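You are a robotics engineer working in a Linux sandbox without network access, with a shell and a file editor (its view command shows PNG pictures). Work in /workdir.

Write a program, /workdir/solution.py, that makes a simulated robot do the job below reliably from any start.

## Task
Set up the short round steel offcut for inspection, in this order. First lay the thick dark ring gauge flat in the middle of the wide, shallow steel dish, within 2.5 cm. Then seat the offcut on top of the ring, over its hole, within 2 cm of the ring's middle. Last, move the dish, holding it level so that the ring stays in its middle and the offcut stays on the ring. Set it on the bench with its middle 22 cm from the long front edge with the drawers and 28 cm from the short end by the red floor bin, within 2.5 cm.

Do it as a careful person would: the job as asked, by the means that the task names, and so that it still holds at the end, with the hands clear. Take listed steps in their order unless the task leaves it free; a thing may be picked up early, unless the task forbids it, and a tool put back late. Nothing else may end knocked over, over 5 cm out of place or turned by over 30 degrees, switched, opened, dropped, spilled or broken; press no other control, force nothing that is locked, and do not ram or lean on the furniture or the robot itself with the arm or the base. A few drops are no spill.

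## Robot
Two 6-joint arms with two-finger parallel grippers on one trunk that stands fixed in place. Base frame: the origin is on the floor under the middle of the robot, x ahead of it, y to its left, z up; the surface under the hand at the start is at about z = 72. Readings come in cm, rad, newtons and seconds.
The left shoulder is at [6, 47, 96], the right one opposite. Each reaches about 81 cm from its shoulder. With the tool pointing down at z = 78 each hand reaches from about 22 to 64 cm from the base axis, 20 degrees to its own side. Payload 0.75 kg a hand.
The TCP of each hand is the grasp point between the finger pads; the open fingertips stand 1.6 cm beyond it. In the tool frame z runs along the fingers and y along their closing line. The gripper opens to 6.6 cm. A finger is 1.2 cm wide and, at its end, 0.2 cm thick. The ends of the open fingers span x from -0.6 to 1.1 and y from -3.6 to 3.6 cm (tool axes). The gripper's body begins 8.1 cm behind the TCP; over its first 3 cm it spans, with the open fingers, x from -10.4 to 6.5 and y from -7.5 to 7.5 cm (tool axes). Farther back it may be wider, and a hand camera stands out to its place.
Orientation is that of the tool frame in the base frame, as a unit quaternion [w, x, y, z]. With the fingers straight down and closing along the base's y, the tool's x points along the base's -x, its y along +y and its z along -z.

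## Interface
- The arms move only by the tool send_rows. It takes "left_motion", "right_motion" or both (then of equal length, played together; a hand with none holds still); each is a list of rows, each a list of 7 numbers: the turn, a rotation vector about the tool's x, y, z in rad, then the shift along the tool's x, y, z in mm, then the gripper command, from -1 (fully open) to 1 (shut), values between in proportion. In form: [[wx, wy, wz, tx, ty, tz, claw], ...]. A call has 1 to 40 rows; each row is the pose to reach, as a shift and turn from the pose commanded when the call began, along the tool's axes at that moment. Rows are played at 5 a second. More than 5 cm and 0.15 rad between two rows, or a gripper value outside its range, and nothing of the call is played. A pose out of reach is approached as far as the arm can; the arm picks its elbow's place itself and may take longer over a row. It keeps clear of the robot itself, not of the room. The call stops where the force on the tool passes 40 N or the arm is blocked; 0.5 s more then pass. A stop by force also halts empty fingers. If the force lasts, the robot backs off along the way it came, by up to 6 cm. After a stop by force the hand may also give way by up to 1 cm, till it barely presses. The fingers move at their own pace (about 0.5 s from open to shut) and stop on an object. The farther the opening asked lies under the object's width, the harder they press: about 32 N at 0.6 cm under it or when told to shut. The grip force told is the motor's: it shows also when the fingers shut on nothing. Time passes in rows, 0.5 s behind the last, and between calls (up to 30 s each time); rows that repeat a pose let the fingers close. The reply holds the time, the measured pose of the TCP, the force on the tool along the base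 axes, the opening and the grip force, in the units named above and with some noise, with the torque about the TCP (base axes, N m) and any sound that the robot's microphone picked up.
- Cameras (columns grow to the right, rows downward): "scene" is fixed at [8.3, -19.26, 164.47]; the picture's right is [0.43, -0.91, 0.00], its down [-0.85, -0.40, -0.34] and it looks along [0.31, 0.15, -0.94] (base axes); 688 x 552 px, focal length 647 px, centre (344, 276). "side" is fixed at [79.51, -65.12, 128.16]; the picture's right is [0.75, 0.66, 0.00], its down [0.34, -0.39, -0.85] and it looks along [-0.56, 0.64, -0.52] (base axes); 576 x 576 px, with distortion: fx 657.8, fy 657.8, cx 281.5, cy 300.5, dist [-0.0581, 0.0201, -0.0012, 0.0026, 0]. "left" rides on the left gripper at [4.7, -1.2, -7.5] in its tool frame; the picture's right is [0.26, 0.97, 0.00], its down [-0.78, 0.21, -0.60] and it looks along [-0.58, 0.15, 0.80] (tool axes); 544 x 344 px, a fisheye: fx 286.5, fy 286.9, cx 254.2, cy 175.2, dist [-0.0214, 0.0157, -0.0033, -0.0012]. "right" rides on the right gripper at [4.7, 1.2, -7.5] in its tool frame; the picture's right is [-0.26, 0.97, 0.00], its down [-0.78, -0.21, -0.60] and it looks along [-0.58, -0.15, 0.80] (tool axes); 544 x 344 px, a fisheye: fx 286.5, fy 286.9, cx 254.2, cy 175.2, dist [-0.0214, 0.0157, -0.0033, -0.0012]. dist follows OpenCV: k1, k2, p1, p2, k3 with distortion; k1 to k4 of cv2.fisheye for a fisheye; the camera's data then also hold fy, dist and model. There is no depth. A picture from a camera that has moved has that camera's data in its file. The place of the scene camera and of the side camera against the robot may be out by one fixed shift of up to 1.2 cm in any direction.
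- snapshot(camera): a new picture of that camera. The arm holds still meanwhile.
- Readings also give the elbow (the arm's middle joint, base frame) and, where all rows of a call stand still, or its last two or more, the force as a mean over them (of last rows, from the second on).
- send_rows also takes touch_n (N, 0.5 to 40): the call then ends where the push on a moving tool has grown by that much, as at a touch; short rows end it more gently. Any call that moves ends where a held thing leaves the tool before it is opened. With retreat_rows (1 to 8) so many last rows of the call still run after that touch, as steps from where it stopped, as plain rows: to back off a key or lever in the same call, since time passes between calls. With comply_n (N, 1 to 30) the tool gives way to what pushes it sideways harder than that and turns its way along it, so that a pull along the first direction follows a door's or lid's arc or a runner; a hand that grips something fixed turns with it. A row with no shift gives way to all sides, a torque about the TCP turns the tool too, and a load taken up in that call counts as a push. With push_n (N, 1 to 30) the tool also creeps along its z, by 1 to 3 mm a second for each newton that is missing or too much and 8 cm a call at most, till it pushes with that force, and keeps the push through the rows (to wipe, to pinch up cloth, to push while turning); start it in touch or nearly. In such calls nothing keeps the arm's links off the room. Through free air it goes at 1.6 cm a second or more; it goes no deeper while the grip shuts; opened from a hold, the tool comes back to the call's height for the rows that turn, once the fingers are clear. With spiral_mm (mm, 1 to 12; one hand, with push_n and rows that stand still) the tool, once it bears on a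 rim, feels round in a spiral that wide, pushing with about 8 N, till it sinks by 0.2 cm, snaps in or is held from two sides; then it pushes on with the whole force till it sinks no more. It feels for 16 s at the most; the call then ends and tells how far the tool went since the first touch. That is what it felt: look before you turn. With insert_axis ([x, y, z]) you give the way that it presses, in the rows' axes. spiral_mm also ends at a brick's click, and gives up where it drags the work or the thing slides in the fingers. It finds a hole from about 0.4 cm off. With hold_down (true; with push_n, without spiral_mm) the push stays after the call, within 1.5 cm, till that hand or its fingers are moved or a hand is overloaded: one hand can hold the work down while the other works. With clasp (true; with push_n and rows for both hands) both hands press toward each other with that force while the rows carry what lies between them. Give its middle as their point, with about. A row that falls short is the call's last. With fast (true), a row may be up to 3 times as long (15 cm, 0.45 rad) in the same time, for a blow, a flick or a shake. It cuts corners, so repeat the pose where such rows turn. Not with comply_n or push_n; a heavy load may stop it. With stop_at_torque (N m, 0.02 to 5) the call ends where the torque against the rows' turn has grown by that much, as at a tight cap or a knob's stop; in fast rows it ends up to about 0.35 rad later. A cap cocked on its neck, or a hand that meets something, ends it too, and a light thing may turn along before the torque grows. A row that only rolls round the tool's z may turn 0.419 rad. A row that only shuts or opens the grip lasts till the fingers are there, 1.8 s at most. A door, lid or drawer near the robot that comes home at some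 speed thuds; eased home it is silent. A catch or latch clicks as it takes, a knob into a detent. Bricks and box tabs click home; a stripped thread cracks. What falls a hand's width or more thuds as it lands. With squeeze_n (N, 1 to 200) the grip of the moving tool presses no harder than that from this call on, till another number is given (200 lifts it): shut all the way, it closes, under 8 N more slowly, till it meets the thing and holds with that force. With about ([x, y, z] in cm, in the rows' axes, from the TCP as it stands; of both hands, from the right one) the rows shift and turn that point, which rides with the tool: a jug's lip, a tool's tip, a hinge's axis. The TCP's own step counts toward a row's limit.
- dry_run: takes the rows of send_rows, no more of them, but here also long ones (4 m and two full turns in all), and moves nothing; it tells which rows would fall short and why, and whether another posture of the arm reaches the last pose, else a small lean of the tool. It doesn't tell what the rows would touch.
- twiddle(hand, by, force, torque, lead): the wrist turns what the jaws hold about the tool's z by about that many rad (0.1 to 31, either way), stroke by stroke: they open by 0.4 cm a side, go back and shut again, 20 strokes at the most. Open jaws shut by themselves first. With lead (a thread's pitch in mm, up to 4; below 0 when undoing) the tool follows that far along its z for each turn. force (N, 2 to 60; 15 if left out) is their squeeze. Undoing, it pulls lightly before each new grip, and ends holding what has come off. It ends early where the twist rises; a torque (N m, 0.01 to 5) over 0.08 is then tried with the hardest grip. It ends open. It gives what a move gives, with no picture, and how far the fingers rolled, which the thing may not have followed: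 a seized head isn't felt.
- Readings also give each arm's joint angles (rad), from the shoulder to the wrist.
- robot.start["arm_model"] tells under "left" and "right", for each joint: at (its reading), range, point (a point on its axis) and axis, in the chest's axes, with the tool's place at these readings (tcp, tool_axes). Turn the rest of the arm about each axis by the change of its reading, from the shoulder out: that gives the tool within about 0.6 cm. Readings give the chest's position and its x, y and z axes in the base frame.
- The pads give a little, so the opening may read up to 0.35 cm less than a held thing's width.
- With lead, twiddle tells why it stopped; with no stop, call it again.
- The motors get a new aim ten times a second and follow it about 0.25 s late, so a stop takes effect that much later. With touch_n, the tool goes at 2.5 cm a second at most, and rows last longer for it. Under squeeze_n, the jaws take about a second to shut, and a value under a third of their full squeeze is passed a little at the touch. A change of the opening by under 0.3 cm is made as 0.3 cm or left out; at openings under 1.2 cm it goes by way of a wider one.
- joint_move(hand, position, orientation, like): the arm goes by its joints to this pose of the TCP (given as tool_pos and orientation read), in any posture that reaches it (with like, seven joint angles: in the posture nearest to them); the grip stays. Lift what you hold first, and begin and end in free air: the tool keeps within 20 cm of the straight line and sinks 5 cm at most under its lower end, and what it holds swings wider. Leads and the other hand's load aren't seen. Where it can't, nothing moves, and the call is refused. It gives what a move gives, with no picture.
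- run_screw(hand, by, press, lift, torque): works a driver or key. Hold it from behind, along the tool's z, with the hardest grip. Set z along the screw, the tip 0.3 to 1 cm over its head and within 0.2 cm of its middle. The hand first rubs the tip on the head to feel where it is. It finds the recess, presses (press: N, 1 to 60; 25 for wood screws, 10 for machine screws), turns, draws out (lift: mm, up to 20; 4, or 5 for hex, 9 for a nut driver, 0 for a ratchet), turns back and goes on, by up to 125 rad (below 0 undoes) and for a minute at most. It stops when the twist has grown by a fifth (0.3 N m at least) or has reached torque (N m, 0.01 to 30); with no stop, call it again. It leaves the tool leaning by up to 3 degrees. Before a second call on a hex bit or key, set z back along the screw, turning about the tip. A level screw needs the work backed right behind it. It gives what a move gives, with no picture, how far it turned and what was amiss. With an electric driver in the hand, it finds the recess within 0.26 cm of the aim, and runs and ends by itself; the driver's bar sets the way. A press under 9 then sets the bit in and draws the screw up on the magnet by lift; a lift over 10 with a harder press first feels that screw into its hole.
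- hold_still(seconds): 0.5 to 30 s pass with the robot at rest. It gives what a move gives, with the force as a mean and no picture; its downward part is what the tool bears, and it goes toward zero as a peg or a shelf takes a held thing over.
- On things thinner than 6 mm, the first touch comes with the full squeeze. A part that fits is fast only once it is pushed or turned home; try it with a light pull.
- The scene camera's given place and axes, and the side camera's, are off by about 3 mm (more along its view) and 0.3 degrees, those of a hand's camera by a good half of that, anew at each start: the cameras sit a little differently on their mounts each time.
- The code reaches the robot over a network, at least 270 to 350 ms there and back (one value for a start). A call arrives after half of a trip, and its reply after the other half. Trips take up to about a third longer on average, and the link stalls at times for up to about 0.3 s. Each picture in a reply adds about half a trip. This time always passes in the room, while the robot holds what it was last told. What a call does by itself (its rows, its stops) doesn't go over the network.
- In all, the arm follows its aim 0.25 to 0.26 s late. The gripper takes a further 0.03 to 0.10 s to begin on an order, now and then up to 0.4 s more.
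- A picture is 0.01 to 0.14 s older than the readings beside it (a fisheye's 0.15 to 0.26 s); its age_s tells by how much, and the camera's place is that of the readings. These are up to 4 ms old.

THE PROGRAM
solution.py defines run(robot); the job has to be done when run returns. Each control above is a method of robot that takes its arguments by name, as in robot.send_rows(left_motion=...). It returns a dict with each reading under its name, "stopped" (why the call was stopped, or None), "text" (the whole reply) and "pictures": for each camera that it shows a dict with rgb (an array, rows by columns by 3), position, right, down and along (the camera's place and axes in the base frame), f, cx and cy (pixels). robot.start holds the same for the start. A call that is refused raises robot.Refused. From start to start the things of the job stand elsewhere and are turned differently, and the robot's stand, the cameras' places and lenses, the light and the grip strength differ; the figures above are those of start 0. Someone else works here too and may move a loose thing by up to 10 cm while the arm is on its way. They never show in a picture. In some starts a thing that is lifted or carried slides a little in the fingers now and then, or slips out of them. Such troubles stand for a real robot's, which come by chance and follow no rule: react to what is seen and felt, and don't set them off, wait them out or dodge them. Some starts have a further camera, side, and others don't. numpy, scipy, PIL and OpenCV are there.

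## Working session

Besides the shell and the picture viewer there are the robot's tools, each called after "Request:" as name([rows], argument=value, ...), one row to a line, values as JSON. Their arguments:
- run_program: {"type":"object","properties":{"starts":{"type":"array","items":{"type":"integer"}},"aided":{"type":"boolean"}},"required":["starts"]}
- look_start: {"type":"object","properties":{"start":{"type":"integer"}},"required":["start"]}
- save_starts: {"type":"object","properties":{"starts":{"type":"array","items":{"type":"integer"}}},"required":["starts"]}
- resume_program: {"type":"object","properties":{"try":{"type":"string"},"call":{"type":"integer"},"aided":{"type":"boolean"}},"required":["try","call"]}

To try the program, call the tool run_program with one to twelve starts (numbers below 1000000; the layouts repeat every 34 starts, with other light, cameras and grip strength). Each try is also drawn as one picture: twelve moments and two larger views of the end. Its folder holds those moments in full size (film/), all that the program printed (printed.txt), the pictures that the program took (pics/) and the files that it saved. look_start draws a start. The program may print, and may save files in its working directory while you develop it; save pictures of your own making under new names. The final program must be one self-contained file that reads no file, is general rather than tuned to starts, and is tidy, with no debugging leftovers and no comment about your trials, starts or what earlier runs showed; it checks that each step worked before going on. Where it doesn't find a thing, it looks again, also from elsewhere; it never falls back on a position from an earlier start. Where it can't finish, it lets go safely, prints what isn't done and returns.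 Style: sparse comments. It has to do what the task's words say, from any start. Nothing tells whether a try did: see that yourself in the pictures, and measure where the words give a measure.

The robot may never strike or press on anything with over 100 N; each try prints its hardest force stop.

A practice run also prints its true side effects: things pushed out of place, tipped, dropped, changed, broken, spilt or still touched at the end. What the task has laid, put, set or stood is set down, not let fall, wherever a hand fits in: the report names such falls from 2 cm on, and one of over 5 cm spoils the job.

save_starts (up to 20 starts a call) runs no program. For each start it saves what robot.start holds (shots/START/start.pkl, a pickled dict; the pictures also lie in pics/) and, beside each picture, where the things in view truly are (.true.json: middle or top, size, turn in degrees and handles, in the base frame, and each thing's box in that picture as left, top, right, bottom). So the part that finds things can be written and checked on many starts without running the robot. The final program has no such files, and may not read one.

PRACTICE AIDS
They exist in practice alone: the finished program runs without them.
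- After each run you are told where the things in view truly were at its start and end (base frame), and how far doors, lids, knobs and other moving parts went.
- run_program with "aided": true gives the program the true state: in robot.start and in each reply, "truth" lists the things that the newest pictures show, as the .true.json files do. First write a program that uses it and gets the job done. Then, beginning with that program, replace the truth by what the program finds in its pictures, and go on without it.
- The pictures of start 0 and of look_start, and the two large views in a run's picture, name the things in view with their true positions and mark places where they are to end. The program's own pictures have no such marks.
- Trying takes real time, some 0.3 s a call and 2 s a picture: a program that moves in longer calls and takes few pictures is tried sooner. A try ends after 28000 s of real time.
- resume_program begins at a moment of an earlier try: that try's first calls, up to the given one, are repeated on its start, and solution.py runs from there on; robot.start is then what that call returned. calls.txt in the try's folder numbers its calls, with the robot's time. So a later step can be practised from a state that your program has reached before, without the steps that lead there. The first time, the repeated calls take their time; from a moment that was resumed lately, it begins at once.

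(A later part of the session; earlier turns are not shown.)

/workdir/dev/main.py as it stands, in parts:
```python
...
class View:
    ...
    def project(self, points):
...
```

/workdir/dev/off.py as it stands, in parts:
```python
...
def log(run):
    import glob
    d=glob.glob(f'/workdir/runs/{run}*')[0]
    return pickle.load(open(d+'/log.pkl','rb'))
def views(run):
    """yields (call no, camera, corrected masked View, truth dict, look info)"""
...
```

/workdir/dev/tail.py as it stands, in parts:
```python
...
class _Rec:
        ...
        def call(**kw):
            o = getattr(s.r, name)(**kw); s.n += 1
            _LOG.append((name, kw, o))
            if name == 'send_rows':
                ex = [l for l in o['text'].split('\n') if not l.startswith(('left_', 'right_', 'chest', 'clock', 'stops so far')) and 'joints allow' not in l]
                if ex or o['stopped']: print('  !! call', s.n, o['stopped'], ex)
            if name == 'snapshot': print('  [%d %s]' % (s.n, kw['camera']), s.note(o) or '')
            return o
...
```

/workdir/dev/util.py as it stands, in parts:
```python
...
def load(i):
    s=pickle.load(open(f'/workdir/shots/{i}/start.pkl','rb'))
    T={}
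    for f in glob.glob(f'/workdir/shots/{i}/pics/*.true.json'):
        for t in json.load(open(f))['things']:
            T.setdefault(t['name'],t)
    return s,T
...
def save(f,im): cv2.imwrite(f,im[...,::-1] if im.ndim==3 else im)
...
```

```bash
cd /workdir/runs; awk '/route .* dish/{f=1} f' 015_start5/dbg.txt | head -75 | cut -c1-200
```

```text
route right dish [ 44. -47.  72.] [40.  7. 72.] [[-1, 0, 18], [-2, 0, 18]] 1.5
  go right [ 43.6 -57.6  87. ] [-1.  0. 18.] miss [ 0.1  -0.03  0.1 ] [-0.2 -0.1  0.3]
  go right [ 43.7 -47.4  72. ] [-1.  0. 18.] miss [ 0.08 -0.04  0.01] [0.2 0.1 0.1]
  [47 right] 
    reg 42 24 [ 2.  -1.7 -1.6] [-0.7   0.01  0.13] 
    news [-0.4 -0.3 -0.1] [-0.17 -0.23  0.15]
    find dish [ 43.7 -47.4  72. ] -> [ 43.71 -47.33] 0.92 
  go right [ 43.7 -47.3  72. ] [-1.  0. 18.] miss [ 0.12 -0.23 -0.04] [-0.5  0.1 -0.5]
  go right [ 43.7 -47.3  72. ] [-1.  0. 18.] miss [-0.25  0.27  0.01] [ 0.1 -0.5  0.6]
  [50 right] 
    reg 28 17 [ 1.7 -1.6 -2. ] [-0.72 -0.05  0.09] 
    news [-0.  -0.2 -0. ] [-0.09  0.01  0.01]
    find dish [ 43.7 -47.3  72. ] -> [ 43.67 -47.29] 0.89 
  go right [ 43.7 -47.3  72. ] [-1.  0. 18.] miss [ 0.02 -0.06  0.07] [ 0.1  0.3 -0.1]
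  [52 right] 
    reg 18 11 [ 1.9 -0.8 -2. ] [-0.72  0.01  0.13] 
    reg 16 7 [ 1.6  0.  -2.4] [-0.66  0.1   0.28] wide
    find dish [ 43.7 -47.3  72. ] -> [ 43.87 -47.36] 0.75 
  off [0.02 0.04 0.08]
  gripped dish 0.26
  [54 right] {'gauge': ([45.0, -47.7, 74.6], 0), 'dish': ([44.6, -47.4, 74.1], 0)}
  go right [ 43.9 -47.1  73.4] [-1.  0. 22.] miss [-0.4  -0.26 -0.25] [ 1.1 -0.4 -0.2]
  go right [ 43.9 -47.1  73.4] [-1.  0. 22.] miss [-0.25 -0.21 -0.37] [ 0.3 -0.4 -0.5]
  [57 right] {'gauge': ([44.6, -48.0, 74.9], 4), 'dish': ([44.1, -47.8, 74.4], 4)}
    droop [ 8.  0. -2.] 0.62 631 0.36
  go right [ 43.9 -47.1  73.4] [-1.  0. 26.] miss [0.17 0.02 0.2 ] [-0.2  0.6  0. ]
  [59 right] {'gauge': ([45.2, -47.7, 76.0], 2), 'dish': ([44.7, -47.4, 75.5], 2)}
    droop [11.  0. -2.] 0.56 631 0.41
  go right [ 43.9 -47.1  73.4] [-1.  0. 29.] miss [-0.01  0.06  0.01] [ 0.1 -0.2 -0. ]
  [61 right] {'gauge': ([45.0, -47.7, 76.1], 1), 'dish': ([44.6, -47.4, 75.6], 1)}
    droop [12.  0. -1.] 0.56 631 0.41
  go right [ 43.2 -36.3  73.4] [-1.  0. 30.] miss [-0.24 -0.05 -0.54] [ 0.1 -1.  -0.5]
  go right [ 43.2 -36.3  73.4] [-1.  0. 30.] miss [-0.   -0.14 -0.01] [-0.3  0.2  0. ]
  [64 right] {'gauge': ([44.1, -36.8, 76.0], 1), 'dish': ([43.7, -36.7, 75.5], 1)}
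    droop [13.  0. -1.] 0.47 631 0.43
  go right [ 42.4 -25.6  73.5] [-1.  0. 30.] miss [-0.28 -0.24 -0.14] [ 0.1 -0.2 -0.4]
  go right [ 42.4 -25.6  73.5] [-1.  0. 30.] miss [0.16 0.07 0.18] [0.4 0.5 0.1]
  [67 right] {'gauge': ([43.4, -25.6, 76.0], 1), 'dish': ([42.9, -25.5, 75.5], 1)}
    droop [16.  0. -2.] 0.46 631 0.46
  go right [ 41.6 -14.8  73.5] [-2.  0. 30.] miss [ 0.44 -0.17  0.08] [-0.1  0.3 -0.4]
  go right [ 41.6 -14.8  73.5] [-2.  0. 30.] miss [ 0.09 -0.04 -0.14] [-0.3  0.1 -0.2]
  [70 right] {'gauge': ([42.5, -14.7, 76.1], 2), 'dish': ([42.0, -14.6, 75.6], 2)}
    droop [16.  0. -2.] 0.38 631 0.46
  go right [40.8 -4.  73.5] [-2.  0. 30.] miss [-0.24 -0.19 -0.15] [ 0.4 -0.3 -0.4]
  [72 right] {'gauge': ([41.3, -4.1, 76.3], 2), 'dish': ([40.8, -4.0, 75.8], 2)}
    droop [16.  0. -2.] 0.42 631 0.46
  go right [40.1  6.7 73.5] [-2.  0. 30.] miss [ 0.11 -0.26 -0.23] [ 0.1  0.1 -0.6]
  go right [40.1  6.7 73.5] [-2.  0. 30.] miss [-0.09 -0.01 -0.17] [-0.2 -0.  -0.1]
  [75 right] {'gauge': ([40.5, 6.8, 75.7], 5), 'dish': ([40.0, 6.9, 75.2], 5)}
    droop [ 5.  0. -5.] 0.19 631 0.55
  go right [40.   6.7 72.1] [-3. -0. 30.] miss [0.11 0.14 0.37] [0.  0.2 0.4]
  down [0.18 0.21 0.06]
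  [78 right] {'gauge': ([40.6, 7.1, 74.7], 2), 'dish': ([40.1, 7.2, 74.2], 2)}
  go right [39.9 -3.3 81. ] [-2.  0. 31.] miss [ 0.26  0.01 -0.02] [-0.3 -0.2  0. ]
  [81 right] {'gauge': ([40.6, 7.1, 74.6], 0), 'dish': ([40.1, 7.2, 74.1], 0)}
    reg 75 35 [ 2.8  0.9 -1.9] [-0.4  -0.02  0.36] wide
    news [ 1.   0.4 -0. ] [-0.36  0.14  0.15]
Looking again: the dish has shifted in the fingers.
  go right [39.6 -6.7 87. ] [-3. -0. 31.] miss [-0.31 -0.01  0.26] [-0.1 -0.2  0.3]
  go right [ 36. -61.  96.] [-25.   0.   0.] miss [-0.17  0.08 -0.65] [-0.4 -0.4  1.8]
  [84 scene] 
    find dish [ 41.  -17.5  72. ] -> [38.95  7.17] 0.77 
    find ring [38.9  7.2 73.4] -> [39.54  7.13] 0.84 
    find offcut [39.5  7.1 75.9] -> [38.19  5.73] 0.13 NO
    find offcut [38.9  7.2 73.4] -> [34.1 12.3] 0.18 NO
    find offcut [ 41.  -17.5  72. ] -> [ 24.42 -35.77] 0.97 
 survey {'dish': [38.9, 7.2, 72.0], 'ring': [39.5, 7.1, 73.4], 'offcut': [24.4, -35.8, 72.0]}
route right offcut [ 24. -36.  72.] [40.  7. 76.] [[121, 20, 0], [58, 20, 0]] 5.1
  go right [ 26.2 -38.8  87. ] [121.  20.   0.] miss [-0.04  0.1   0.23] [ 0.1 -0.4  0. ]
  go right [ 24.4 -35.8  72. ] [121.  20.   0.] miss [-0.13 -0.33 -0.2 ] [-0.1 -0.3  0. ]
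  [87 right] 
    reg 96 65 [ 2.1 -0.2 -2.2] [-0.86  0.55  0.03] wide
    news [0.1 0.5 0.3] [-0.45  0.19  0.1 ]
    find offcut [ 24.4 -35.8  72. ] -> [ 24.52 -35.91] 0.46 
  go right [ 24.5 -35.9  72. ] [121.  20.   0.] miss [ 0.21  0.09 -0.01] [ 0.1 -0.1  0.2]
```

```bash
cd /workdir/runs; for r in 015_start4 015_start5; do grep -B8 -m1 "route .* dish" $r/dbg.txt | cut -c1-200; echo; done; grep -h -B1 -A1 "find offcut.* 75.9\] ->" 015_start*/dbg.txt 013_start1*/dbg.txt| grep "find offcut.* 75.9\]" | awk '{print $(NF-1),$NF}' | tr '\n' ';'
```

```text
  go right [ 41.8 -41.7  87. ] [ 8. -0. -0.] miss [ 0.02 -0.13  0.07] [-0.3  0.  -0.1]
  go right [ 36. -61.  96.] [-25.   0.   0.] miss [-0.13  0.07 -0.25] [-0.1 -0.   1.4]
  [63 scene] 
    find dish [ 41.  -17.5  72. ] -> [ 41.7  -42.04] 0.85 
    find ring [ 41.7 -42.   73.4] -> [ 41.64 -42.01] 0.81 
    find offcut [ 41.6 -42.   75.9] -> [ 41.78 -41.48] 0.33 NO
    find offcut [ 41.7 -42.   73.4] -> [ 41.66 -41.99] 0.45 
 survey {'dish': [41.7, -42.0, 72.0], 'ring': [41.6, -42.0, 73.4], 'offcut': [41.7, -42.0, 73.4]}
route right dish [ 42. -42.  72.] [49.  2. 72.] [[-22, 0, 18], [-27, 0, 18]] 9.1

    news [-0.4 -0.3 -0. ] [-0.03  0.17 -0.07]
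  go right [ 43.7 -47.7  87. ] [-0. -0.  0.] miss [0.02 0.09 0.11] [-0.1  0.2  0.1]
  go right [ 36. -61.  96.] [-25.   0.   0.] miss [-0.11  0.24 -0.16] [0.  0.2 0.2]
  [44 scene] 
    find dish [ 41.  -17.5  72. ] -> [ 43.75 -47.39] 0.72 
    find ring [ 43.7 -47.4  73.4] -> [ 43.98 -47.55] 0.79 
    find offcut [ 44.  -47.5  75.9] -> [ 43.68 -47.18] 0.5 
 survey {'dish': [43.7, -47.4, 72.0], 'ring': [44.0, -47.5, 73.4], 'offcut': [43.7, -47.2, 75.9]}
route right dish [ 44. -47.  72.] [40.  7. 72.] [[-1, 0, 18], [-2, 0, 18]] 1.5

0.12 NO;] 0.67;12.04] 0.73;0.11 NO;-27.46] 0.63;2.62] 0.71;13.14] 0.7;0.33 NO;0.08 NO;3.08] 0.7;3.89] 0.75;4.66] 0.69;4.73] 0.68;4.72] 0.74;4.69] 0.74;] 0.74;6.47] 0.75;-47.18] 0.5;0.13 NO;7.32] 0.86;0.13 NO;0.13 NO;] 0.66;14.07] 0.66;0.17 NO;-34.77] 0.71;-34.77] 0.71;13.44] 0.79;11.24] 0.72;
```

```bash
cd /workdir/dev; cat > crop.py <<'EOF'
"""crop.py out half run:call[:key] ... -> top views around a thing"""
import sys,off,numpy as np,cv2,main as M
from PIL import Image
out,half=sys.argv[1],float(sys.argv[2]); ims=[]; cache={}
for a in sys.argv[3:]:
    p=a.split(':'); run,call=p[0],int(p[1]); key=p[2] if len(p)>2 else 'gauge'
    if run not in cache: cache[run]=off.views(run)
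    last=None
    for n,cam,v,T,info in cache[run]:
        if key in T: last=np.array(T[key]['centre'])
        if n==call: break
    c=last; px=v.project(c); d=np.linalg.norm(c-v.place); h=half*v.lens['f']/d
    g=np.linspace(-h,h,300); im=cv2.remap(v.rgb,(px[0]+g[None]+0*g[:,None]).astype('f4'),(px[1]+g[:,None]+0*g[None]).astype('f4'),cv2.INTER_CUBIC).clip(0,255).astype('u1')
    cv2.putText(im,a,(2,12),0,0.45,(255,255,0),1); ims.append(im)
while len(ims)%4 and len(ims)>4: ims.append(0*ims[0])
Image.fromarray(np.vstack([np.hstack(ims[i:i+4]) for i in range(0,len(ims),4)])).save(out)
EOF
grep -h "scene\]" ../runs/015_start4/dbg.txt | head -5 | cut -c1-20;  grep -h "scene\]" ../runs/015_start5/dbg.txt | cut -c1-20
```

```text
  [3 scene] 
  [15 scene] 
  [32 scene] 
  [63 scene] 
  [96 scene] 
  [3 scene] 
  [15 scene] 
  [44 scene] 
  [84 scene] 
  [113 scene] 
```

```bash
cd /workdir/dev; python3 crop.py c1.png 5 015_start4:63 015_start4:96 015_start4:126 015_start4:150 015_start5:44 015_start5:84 015_start5:113 013_start0:149
```

```text
(no output)
```

View /workdir/dev/c1.png

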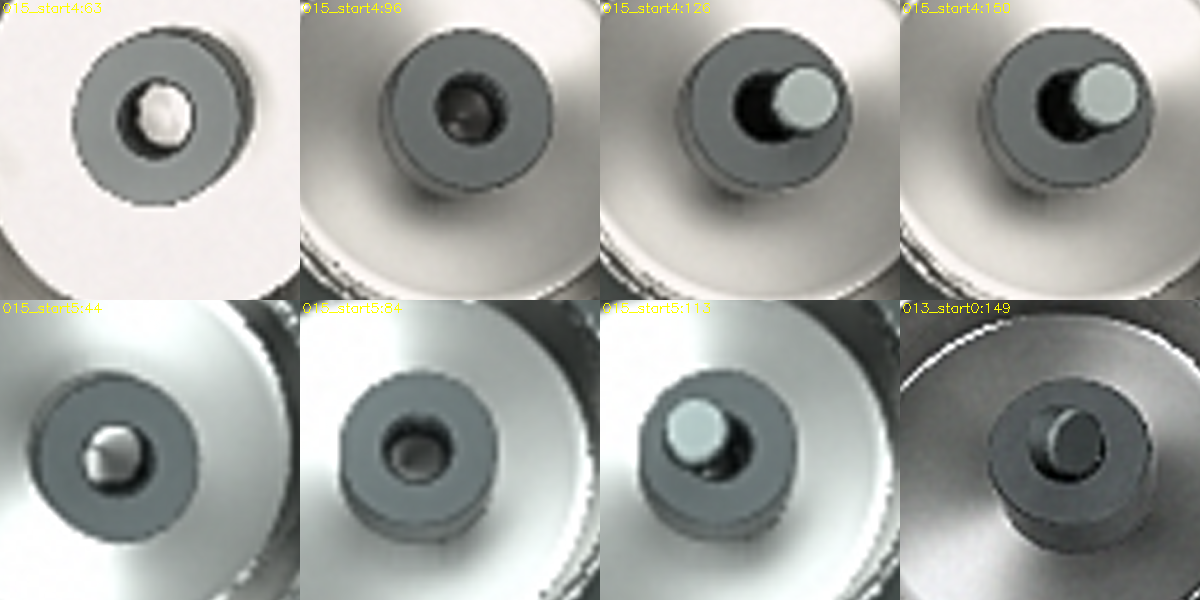

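```bash
cd /workdir/dev; cat > calls.py <<'EOF'
import off,sys,numpy as np
np.set_printoptions(precision=3,suppress=True,linewidth=220)
L=off.log(sys.argv[1]); a,b=int(sys.argv[2]),int(sys.argv[3]); n=0
for name,kw,o in L:
    if name=='follow' and a<=n<=b: print('     want',np.degrees(kw[3]-kw[2]).round(1),'got',np.degrees(kw[6]-kw[2]).round(1),'slack',np.degrees(kw[4]).round(1),'lead',np.degrees(kw[5]).round(1))
    if name in('start','look','follow'): continue
    n+=1
    if name=='send_rows' and a<=n<=b:
        k=[k for k in kw if k.endswith('_motion')][0]; s=k.split('_')[0]
        print(n,s,len(kw[k]),np.round(kw[k][-1],2),o[s+'_tool_pos'],o[s+'_force'],o[s+'_moment'],o[s+'_joint angles'],o[s+'_opening'],'STOP' if o['stopped'] else '')
EOF
python3 calls.py 015_start4 97 108;  python3 calls.py 015_start4 127 146; python3 - <<'EOF'
import pickle,numpy as np
s=pickle.load(open('/workdir/shots/4/start.pkl','rb'))
print(s['arm_model']['left']['range'])
EOF
```

```text
97 left 28 [   0.26   -0.24    1.5   334.   -573.24  108.62   -0.39] [35.46, -5.92, 85.39] [-12.7, 24.1, -1.1] [-0.32, -0.22, 0.01] [1.066, 0.787, 0.0, 1.075, -0.012, 0.955, 0.058] 4.59 
     want [ 83.8  44.3   0.  -49.3  -0.1 -15.2  -2.2] got [ 84.2  45.3   0.  -48.8  -2.1 -15.4  -1.2] slack [-0.2  0.8  0.  -0.4 -0.3  0.3  0.2] lead [ 0.2  0.8  0.  -0.4  0.3  0.3 -0.2]
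98 left 4 [ 0.02 -0.02 -0.02 10.72  2.24 34.87 -0.39] [35.72, -6.28, 82.27] [-1.9, 2.8, 3.2] [0.04, -0.08, 0.01] [1.054, 0.827, 0.0, 1.117, 0.031, 0.843, 0.03] 4.59 
     want [-0.3  2.3  0.   2.4  2.  -6.2 -1. ] got [-0.7  2.3  0.   2.4  2.5 -6.4 -1.6] slack [ 0.2  0.8  0.  -0.4  0.3  0.3 -0.2] lead [-0.2  0.8  0.   0.4  0.3 -0.3 -0.2]
100 left 9 [-0.01 -0.01  0.01 -4.6  -0.62 68.59 -0.39] [36.76, -8.5, 75.54] [-13.0, 25.1, 5.5] [0.11, 0.09, -0.03] [1.063, 1.044, 0.0, 0.923, 0.007, 0.822, 0.047] 4.59 
     want [  0.2  12.1   0.  -10.2  -0.8  -1.8   0.5] got [  0.5  12.4   0.  -11.1  -1.4  -1.2   1. ] slack [-0.2  0.8  0.   0.4  0.3 -0.3 -0.2] lead [ 0.2  0.8  0.  -0.4 -0.3 -0.3  0.2]
101 left 3 [  0.01  -0.02  -0.01  -5.51   4.08 -12.16  -0.39] [37.09, -8.24, 75.32] [9.8, -18.6, -4.9] [0.29, 0.07, 0.01] [1.052, 1.045, 0.0, 0.93, 0.026, 0.815, 0.028] 4.59 
     want [-0.3 -0.2  0.   0.6  0.6 -0.5 -0.5] got [-0.6  0.1  0.   0.4  1.1 -0.4 -1.1] slack [ 0.2  0.8  0.  -0.4 -0.3 -0.3  0.2] lead [-0.2 -0.8  0.   0.4  0.3 -0.3 -0.2]
103 left 4 [-0.01  0.02  0.01  6.5  -3.37 32.58 -0.39] [37.41, -9.14, 73.91] [-15.8, 30.3, 9.1] [-0.21, 0.07, -0.05] [1.058, 1.115, 0.0, 0.836, 0.012, 0.838, 0.04] 4.59 
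     want [ 0.3  4.5  0.  -5.6 -0.5  0.9  0.5] got [ 0.3  4.   0.  -5.4 -0.8  1.3  0.7] slack [-0.2 -0.8  0.   0.4  0.3 -0.3 -0.2] lead [ 0.2  0.8  0.  -0.4 -0.3  0.3  0.2]
104 left 3 [ 0.01 -0.01 -0.   -0.1  -2.41  3.95 -0.39] [37.41, -9.43, 73.9] [-7.0, 15.8, 12.3] [0.5, 0.27, -0.18] [1.059, 1.121, 0.0, 0.831, 0.019, 0.827, 0.035] 4.56 
     want [ 0.   0.4  0.   0.   0.4 -0.4 -0.2] got [ 0.1  0.3  0.  -0.3  0.4 -0.6 -0.3] slack [ 0.2  0.8  0.  -0.4 -0.3  0.3  0.2] lead [ 0.2  0.8  0.  -0.4  0.3 -0.3 -0.2]
106 left 3 [0. 0. 0. 0. 0. 0. 1.] [37.03, -9.82, 73.9] [-15.2, 25.1, 9.4] [-0.21, -0.23, -0.07] [1.065, 1.122, 0.0, 0.827, 0.024, 0.82, 0.035] 2.04 
107 left 9 [  0.    -0.01   0.   -16.12  -1.92 -40.53   1.  ] [36.73, -8.93, 74.98] [14.0, -25.1, -9.9] [-0.32, -0.18, 0.02] [1.063, 1.084, 0.0, 0.859, 0.026, 0.862, 0.031] 2.04 
     want [ 0.  -3.2  0.   0.5  0.   2.7  0. ] got [-0.1 -2.2  0.   1.8  0.1  2.4 -0.2] slack [ 0.1  0.8  0.  -0.4  0.3 -0.3 -0.2] lead [ 0.1 -0.8  0.   0.4  0.3  0.3 -0.2]
108 left 7 [ -0.    -0.05   0.   -20.72  -1.75 -18.72   1.  ] [37.29, -9.72, 76.85] [3.5, -4.8, -7.8] [0.08, 0.13, 0.0] [1.063, 1.077, 0.0, 0.817, 0.014, 0.888, 0.044] 2.04 
     want [ 0.2 -0.9  0.  -1.5 -0.2  0.5  0.2] got [ 0.  -0.4  0.  -2.4 -0.7  1.5  0.7] slack [ 0.2 -0.8  0.   0.4  0.2  0.3 -0.2] lead [ 0.2 -0.8  0.  -0.4 -0.3  0.3  0.2]
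127 left 30 [  -0.18   -0.3     2.28  239.45 -496.22  124.35   -0.03] [39.74, 4.67, 85.45] [-10.5, 16.4, 0.6] [-0.11, -0.17, -0.03] [0.976, 0.62, 0.0, 1.379, -0.264, 0.934, -0.686] 3.36 
     want [ 79.6  35.3   0.  -33.9 -17.1 -15.1 -43. ] got [ 79.6  36.    0.  -32.9 -18.7 -15.4 -42.1] slack [-0.2  0.8  0.  -0.4  0.3  0.3 -0.2] lead [ 0.2  0.8  0.  -0.4  0.3 -0.3 -0.2]
128 left 3 [ 0.01 -0.02 -0.01 -2.81 -6.11  9.46 -0.03] [39.63, 4.12, 84.79] [2.7, -5.5, 6.4] [0.4, 0.09, 0.01] [0.976, 0.632, 0.0, 1.381, -0.244, 0.901, -0.695] 3.36 
     want [ 0.   0.6  0.   0.2  1.1 -2.1  0. ] got [ 0.   0.7  0.   0.1  1.1 -1.9 -0.5] slack [ 0.2  0.8  0.  -0.4  0.3 -0.3 -0.2] lead [ 0.2  0.8  0.   0.4  0.3 -0.3 -0.2]
130 left 8 [-0.02 -0.   -0.02  0.3  11.49 68.29 -0.03] [42.14, 3.46, 78.13] [-11.8, 17.0, 5.4] [0.29, 0.25, 0.09] [0.942, 0.808, 0.0, 1.297, -0.258, 0.805, -0.684] 3.36 
     want [-1.6  9.9  0.  -4.5 -1.  -5.7  0.7] got [-1.9 10.1  0.  -4.8 -0.8 -5.5  0.6] slack [ 0.2  0.8  0.   0.4  0.3 -0.3 -0.2] lead [-0.2  0.8  0.  -0.4 -0.3 -0.3  0.2]
131 left 3 [ -0.01  -0.01   0.01  -4.09   0.19 -12.47  -0.03] [41.8, 3.33, 77.87] [12.1, -15.6, -5.0] [0.29, 0.22, 0.13] [0.949, 0.808, 0.0, 1.307, -0.264, 0.792, -0.679] 3.36 
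     want [ 0.2 -0.1  0.   0.3  0.  -0.2  0. ] got [ 0.4  0.   0.   0.6 -0.3 -0.7  0.3] slack [-0.2  0.8  0.  -0.4 -0.3 -0.3  0.2] lead [ 0.2 -0.8  0.   0.4 -0.3 -0.3  0.2]
133 left 5 [ 0.01  0.01 -0.    4.89  0.71 44.11 -0.03] [43.21, 3.07, 75.15] [-13.0, 16.7, 6.0] [0.23, 0.24, 0.13] [0.932, 0.894, 0.0, 1.241, -0.272, 0.77, -0.675] 3.36 
     want [-0.9  5.   0.  -3.7 -0.3 -1.5 -0.1] got [-1.   4.9  0.  -3.8 -0.5 -1.3  0.2] slack [ 0.2 -0.8  0.   0.4 -0.3 -0.3  0.2] lead [-0.2  0.8  0.  -0.4 -0.3 -0.3 -0.2]
134 left 3 [ 0.02  0.   -0.    2.66 -7.92  4.58 -0.03] [43.16, 3.09, 74.82] [-2.3, 3.2, 3.8] [-0.17, -0.17, -0.05] [0.93, 0.899, 0.0, 1.239, -0.26, 0.766, -0.684] 3.36 
     want [ 0.   0.1  0.   0.2  0.3 -0.3 -0.3] got [-0.1  0.3  0.  -0.1  0.7 -0.2 -0.5] slack [-0.2  0.8  0.  -0.4 -0.3 -0.3 -0.2] lead [-0.2  0.8  0.   0.4  0.3 -0.3 -0.2]
136 left 3 [0. 0. 0. 0. 0. 0. 1.] [43.17, 3.12, 74.82] [0.1, -2.5, 6.0] [0.5, -0.1, -0.09] [0.93, 0.901, 0.0, 1.239, -0.265, 0.768, -0.7] 0.31 
138 left 13 [ -0.1   -0.02  -0.02  -5.96  13.98 -39.67   1.  ] [42.36, 3.86, 75.15] [8.9, -11.6, -16.8] [-0.19, 0.13, -0.11] [0.951, 0.859, 0.0, 1.323, -0.346, 0.728, -0.593] 0.31 
     want [ 1.1 -4.4  0.   4.5 -5.  -2.4  5.5] got [ 1.2 -2.4  0.   4.8 -4.6 -2.3  6.1] slack [-0.1  0.8  0.   0.4  0.3 -0.3 -0.2] lead [ 0.2 -0.8  0.   0.4 -0.3 -0.3  0.2]
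139 left 11 [ -0.04  -0.03   0.01  -9.16  18.78 -20.58   1.  ] [42.54, 3.62, 75.51] [6.4, -8.6, -25.2] [-0.04, 0.29, -0.04] [0.949, 0.855, 0.0, 1.316, -0.347, 0.73, -0.6] 0.31 
     want [ 0.  -2.   0.  -0.2 -0.3 -0.1 -0.5] got [-0.1 -0.2  0.  -0.4 -0.1  0.1 -0.4] slack [ 0.2 -0.8  0.   0.4 -0.3 -0.3  0.2] lead [ 0.2 -0.8  0.  -0.4 -0.3 -0.3 -0.2]
141 left 11 [ -0.02  -0.01  -0.    -4.05  13.03 -18.83   1.  ] [42.54, 3.51, 75.6] [2.4, -4.1, -1.8] [-0.08, 0.24, -0.15] [0.949, 0.853, 0.0, 1.314, -0.339, 0.728, -0.604] 0.31 STOP
142 left 4 [ 0.01  0.01  0.    2.28 -6.42 12.56  1.  ] [42.38, 3.66, 74.83] [-4.5, 4.9, 6.2] [0.32, 0.49, 0.12] [0.951, 0.867, 0.0, 1.316, -0.342, 0.719, -0.607] 0.28 
     want [ 0.   0.7  0.   0.  -0.2 -0.5  0.3] got [ 0.1  0.8  0.   0.1 -0.2 -0.5 -0.2] slack [0. 0. 0. 0. 0. 0. 0.] lead [ 0.   0.8  0.   0.  -0.3 -0.3  0.2]
143 left 6 [0. 0. 0. 0. 0. 0. 1.] [42.39, 3.65, 74.83] [-3.6, 3.3, 3.9] [0.08, 0.34, 0.09] [0.951, 0.867, 0.0, 1.316, -0.344, 0.719, -0.606] 0.28 
145 left 3 [ 0.    0.    0.    0.    0.    0.   -0.03] [42.51, 3.69, 74.85] [-3.8, 2.0, 2.5] [0.2, 0.15, 0.08] [0.949, 0.867, 0.0, 1.316, -0.351, 0.719, -0.606] 3.39 
146 left 9 [ -0.    -0.01  -0.    -2.85   1.79 -73.81  -0.03] [40.33, 4.28, 80.15] [12.1, -16.7, -8.4] [-0.26, -0.23, -0.09] [0.979, 0.717, 0.0, 1.405, -0.332, 0.794, -0.602] 3.39 
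     want [ 1.6 -9.   0.   5.2  1.   4.1 -0.1] got [ 1.7 -8.6  0.   5.1  1.1  4.3  0.2] slack [-0.1  0.8  0.  -0.1 -0.3 -0.3  0.2] lead [ 0.2 -0.8  0.   0.4  0.3  0.3 -0.2]
[[-3.05433, 3.05433], [-1.81514, 1.22173], [0.0, 0.0], [0.03491, 3.10669], [-3.05433, 3.05433], [-1.8326, 2.19911], [-3.05433, 3.05433]]
```

```bash
cd /workdir/runs/015_start4; ls film pics | head -60 | tr '\n' ' '; sed -n 136,142p calls.txt; grep -n "STOP\|!! call" dbg.txt | cut -c1-100; cd ../../dev; python3 calls.py 015_start4 160 166;  python3 calls.py 015_start4 255 320 | grep -B6 STOP | cut -c1-200
```

```text
film: 00_0s.png 01_39s.png 02_75s.png 03_99s.png 04_139s.png 05_201s.png 06_269s.png 07_355s.png 08_465s.png 09_512s.png 10_591s.png 11_657s.png  pics: 000_left.json 000_left.png 000_right.json 000_right.png 000_scene.json 000_scene.png 000_side.json 000_side.png 004_scene.json 004_scene.png 007_left.json 007_left.png 010_left.json 010_left.png 014_left.json 014_left.png 017_left.json 017_left.png 021_scene.json 021_scene.png 025_right.json 025_right.png 028_right.json 028_right.png 031_right.json 031_right.png 039_right.json 039_right.png 043_scene.json 043_scene.png 047_right.json 047_right.png 051_right.json 051_right.png 055_right.json 055_right.png 060_right.json 060_right.png 068_right.json 068_right.png 071_right.json 071_right.png 075_right.json 075_right.png 079_right.json 136 291.4 s send_rows
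137 291.7 s snapshot
138 295.5 s send_rows
139 298.5 s send_rows
140 298.8 s snapshot
141 300.8 s send_rows
142 302.5 s send_rows
58:  !! call 26 stopped in row 5 (right hand): the held thing left the tool; the commanded pose is n
290:  !! call 141 stopped in row 4 (left hand): the force on the tool passed its limit at 40 N (the 
335:  !! call 167 stopped in row 3 (left hand): the force on the tool passed its limit at 40 N (the 
376:  !! call 190 stopped in row 4 (left hand): the force on the tool passed its limit at 40 N (the 
423:  !! call 215 stopped in row 3 (left hand): the force on the tool passed its limit at 40 N (the 
464:  !! call 239 stopped in row 4 (left hand): the force on the tool passed its limit at 40 N (the 
513:  !! call 263 stopped in row 3 (left hand): the force on the tool passed its limit at 40 N (the 
551:  !! call 284 stopped in row 8 (left hand): the force on the tool passed its limit at 40 N (the 
601:  !! call 313 stopped in row 3 (left hand): the force on the tool passed its limit at 40 N (the 
161 left 8 [ -0.09  -0.01   0.    -1.78   6.97 -21.67   1.  ] [42.0, 3.88, 74.94] [15.2, -21.0, -11.2] [0.15, 0.42, 0.05] [0.956, 0.845, 0.0, 1.365, -0.368, 0.679, -0.565] 0.25 
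     want [ 1.2 -2.5  0.   4.  -6.1 -3.3  6.1] got [ 1.1 -1.2  0.   3.6 -5.6 -3.3  5.9] slack [ 0.2  0.8  0.  -0.4  0.3  0.3  0.2] lead [ 0.2 -0.8  0.   0.4 -0.3 -0.3  0.2]
162 left 6 [-0.02 -0.01  0.   -1.63  5.21 -9.38  1.  ] [41.79, 4.14, 74.99] [13.8, -20.2, -17.2] [-0.07, 0.42, 0.04] [0.958, 0.836, 0.0, 1.381, -0.38, 0.677, -0.553] 0.25 
     want [ 0.1 -1.3  0.   0.5 -0.6  0.   0.3] got [ 0.1 -0.5  0.   0.9 -0.7 -0.1  0.7] slack [ 0.2 -0.8  0.   0.4 -0.3 -0.3  0.2] lead [ 0.2 -0.8  0.   0.4 -0.3 -0.3  0.2]
164 left 8 [  0.    -0.02  -0.01  -5.52  15.81 -14.     1.  ] [41.97, 3.89, 75.87] [-0.2, -0.9, -17.9] [-0.14, 0.27, -0.09] [0.951, 0.829, 0.0, 1.351, -0.333, 0.717, -0.602] 0.28 
     want [-0.3 -0.9  0.  -1.8  2.2  1.8 -2.6] got [-0.4 -0.4  0.  -1.7  2.7  2.3 -2.8] slack [ 0.2 -0.8  0.   0.4 -0.3 -0.2  0.2] lead [-0.2 -0.8  0.  -0.4  0.3  0.3 -0.2]
165 left 6 [-0.03 -0.01  0.01 -3.3   7.23 -4.54  1.  ] [42.36, 3.69, 76.19] [6.6, -10.2, -19.4] [0.43, 0.58, 0.1] [0.951, 0.827, 0.0, 1.347, -0.351, 0.707, -0.6] 0.31 
     want [ 0.  -0.5  0.  -0.1 -0.4 -0.4  0. ] got [ 0.  -0.1  0.  -0.2 -1.  -0.6  0.1] slack [-0.2 -0.8  0.  -0.4  0.3  0.3 -0.2] lead [-0.2 -0.8  0.  -0.4 -0.3 -0.3 -0.2]
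258 left 6 [ 0.01  0.01  0.01  0.75 -3.91 -9.69  1.  ] [48.4, 10.5, 75.13] [16.5, -12.6, -16.5] [0.14, -0.37, 0.19] [0.593, 0.883, 0.0, 1.281, 0.463, 0.833, 0.344] 0.39 
     want [-0.2 -1.1  0.   0.1  0.4  0.8 -0.5] got [-0.4 -0.6  0.   0.8  0.5  0.9 -0.8] slack [-0.2 -0.8  0.   0.4  0.3 -0.3 -0.2] lead [-0.2 -0.8  0.   0.4  0.3  0.3 -0.2]
260 left 8 [ -0.    -0.03   0.02  -5.44 -17.19 -12.6    1.  ] [48.54, 10.18, 75.81] [-1.3, 1.0, -17.9] [0.21, -0.26, 0.15] [0.602, 0.881, 0.0, 1.257, 0.428, 0.855, 0.384] 0.39 
     want [ 0.6 -0.8  0.  -1.6 -1.6  1.1  2.2] got [ 0.5 -0.1  0.  -1.4 -2.   1.3  2.3] slack [-0.2 -0.8  0.   0.4  0.3  0.3 -0.2] lead [ 0.2 -0.8  0.  -0.4 -0.3  0.3  0.2]
261 left 6 [ 0.02 -0.02  0.   -3.79 -8.08 -5.61  1.  ] [48.88, 9.67, 76.18] [4.8, -2.6, -18.5] [0.55, -0.16, -0.01] [0.604, 0.88, 0.0, 1.25, 0.44, 0.843, 0.374] 0.42 
     want [ 0.1 -0.6  0.  -0.1  0.3 -0.5 -0.1] got [ 0.1 -0.1  0.  -0.4  0.7 -0.7 -0.6] slack [ 0.2 -0.8  0.  -0.4 -0.3  0.3  0.2] lead [ 0.2 -0.8  0.  -0.4  0.3 -0.3 -0.2]
263 left 17 [ -0.01   0.17   0.39  -4.33  87.77 -35.22   1.  ] [48.61, 10.76, 75.7] [-7.7, 5.8, -1.4] [0.46, 0.36, -0.08] [0.588, 0.878, 0.0, 1.271, 0.443, 0.857, 0.319] 0.42 STOP
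--
     want [-1.2  4.6  0.  -2.2 -0.1 -1.8 -0.5] got [-1.2  4.   0.  -0.9 -0.4 -2.3 -0.4] slack [ 0.2  0.7  0.  -0.4 -0.3 -0.3  0.2] lead [-0.2  0.8  0.  -0.4 -0.3 -0.3 -0.2]
279 left 3 [ 0.01  0.   -0.01 -3.19  0.19  0.04 -0.03] [41.2, 3.82, 74.9] [-12.7, 19.4, 5.1] [-0.28, -0.2, -0.12] [0.974, 0.89, 0.0, 1.255, -0.328, 0.857, -0.342] 3.39 
     want [ 0.   0.7  0.  -1.6  0.5  0.6 -0.3] got [-0.1  1.   0.  -2.2  0.9  1.5 -0.4] slack [-0.2  0.8  0.  -0.4 -0.3 -0.3 -0.2] lead [-0.2  0.8  0.  -0.4  0.3  0.3 -0.2]
281 left 3 [0. 0. 0. 0. 0. 0. 1.] [41.24, 3.77, 74.92] [-8.6, 12.1, 4.8] [0.31, -0.24, -0.05] [0.974, 0.89, 0.0, 1.251, -0.328, 0.859, -0.353] 0.25 
283 left 13 [ -0.1   -0.03  -0.    -2.64   8.51 -36.05   1.  ] [40.52, 4.41, 75.21] [15.6, -21.9, -17.0] [-0.05, 0.52, 0.05] [0.998, 0.855, 0.0, 1.325, -0.415, 0.829, -0.262] 0.28 
     want [ 1.5 -4.2  0.   4.3 -5.7 -1.6  5.4] got [ 1.4 -2.   0.   4.2 -5.  -1.7  5.2] slack [-0.1  0.8  0.  -0.4  0.3  0.3 -0.2] lead [ 0.2 -0.8  0.   0.4 -0.3 -0.3  0.2]
284 left 10 [ -0.03  -0.03  -0.01  -8.41  15.46 -21.44   1.  ] [40.35, 4.6, 75.32] [1.8, -2.6, -1.8] [0.2, 0.3, 0.0] [1.002, 0.85, 0.0, 1.333, -0.426, 0.834, -0.25] 0.28 STOP
--
308 left 4 [ 0.   -0.01 -0.01  0.73 -2.39  1.01  1.  ] [40.46, 4.88, 76.11] [14.8, -23.6, -19.4] [0.19, 0.61, 0.15] [0.997, 0.808, 0.0, 1.395, -0.45, 0.775, -0.215] 0.36 
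     want [ 0.  -0.4  0.   0.3 -0.1 -0.8  0.7] got [ 0.  -0.1  0.   0.2  0.  -1.2  1.1] slack [-0.2 -0.8  0.  -0.4 -0.3  0.3 -0.2] lead [-0.2 -0.8  0.   0.4 -0.3 -0.3  0.2]
310 left 5 [-0.05 -0.    0.01 -0.78 -3.04 -2.77  1.  ] [40.07, 5.07, 75.75] [15.2, -25.3, -22.0] [0.24, 0.6, 0.21] [1.019, 0.805, 0.0, 1.433, -0.545, 0.752, -0.127] 0.36 
     want [ 1.  -0.7  0.   2.  -5.  -1.2  4.7] got [ 1.3 -0.2  0.   2.2 -5.4 -1.3  5. ] slack [-0.2 -0.8  0.   0.4 -0.3 -0.3  0.2] lead [ 0.2 -0.8  0.   0.4 -0.3 -0.3  0.2]
311 left 4 [-0.   -0.02 -0.02 -4.08  9.93 -5.07  1.  ] [40.24, 5.19, 75.75] [3.4, -6.7, -22.9] [0.26, 0.48, 0.08] [1.014, 0.803, 0.0, 1.435, -0.536, 0.749, -0.133] 0.39 
     want [-0.3 -0.5  0.  -0.2  0.2  0.  -0.3] got [-0.3 -0.1  0.   0.1  0.5 -0.2 -0.3] slack [ 0.2 -0.8  0.   0.4 -0.3 -0.3  0.2] lead [-0.2 -0.8  0.  -0.4  0.3 -0.3 -0.2]
313 left 11 [ 0.01  0.05 -0.07 69.67 -7.84 -5.26  1.  ] [39.97, 5.96, 75.1] [-9.1, 17.4, -1.0] [-0.28, 0.21, -0.12] [1.009, 0.803, 0.0, 1.461, -0.536, 0.735, -0.122] 0.36 STOP
```

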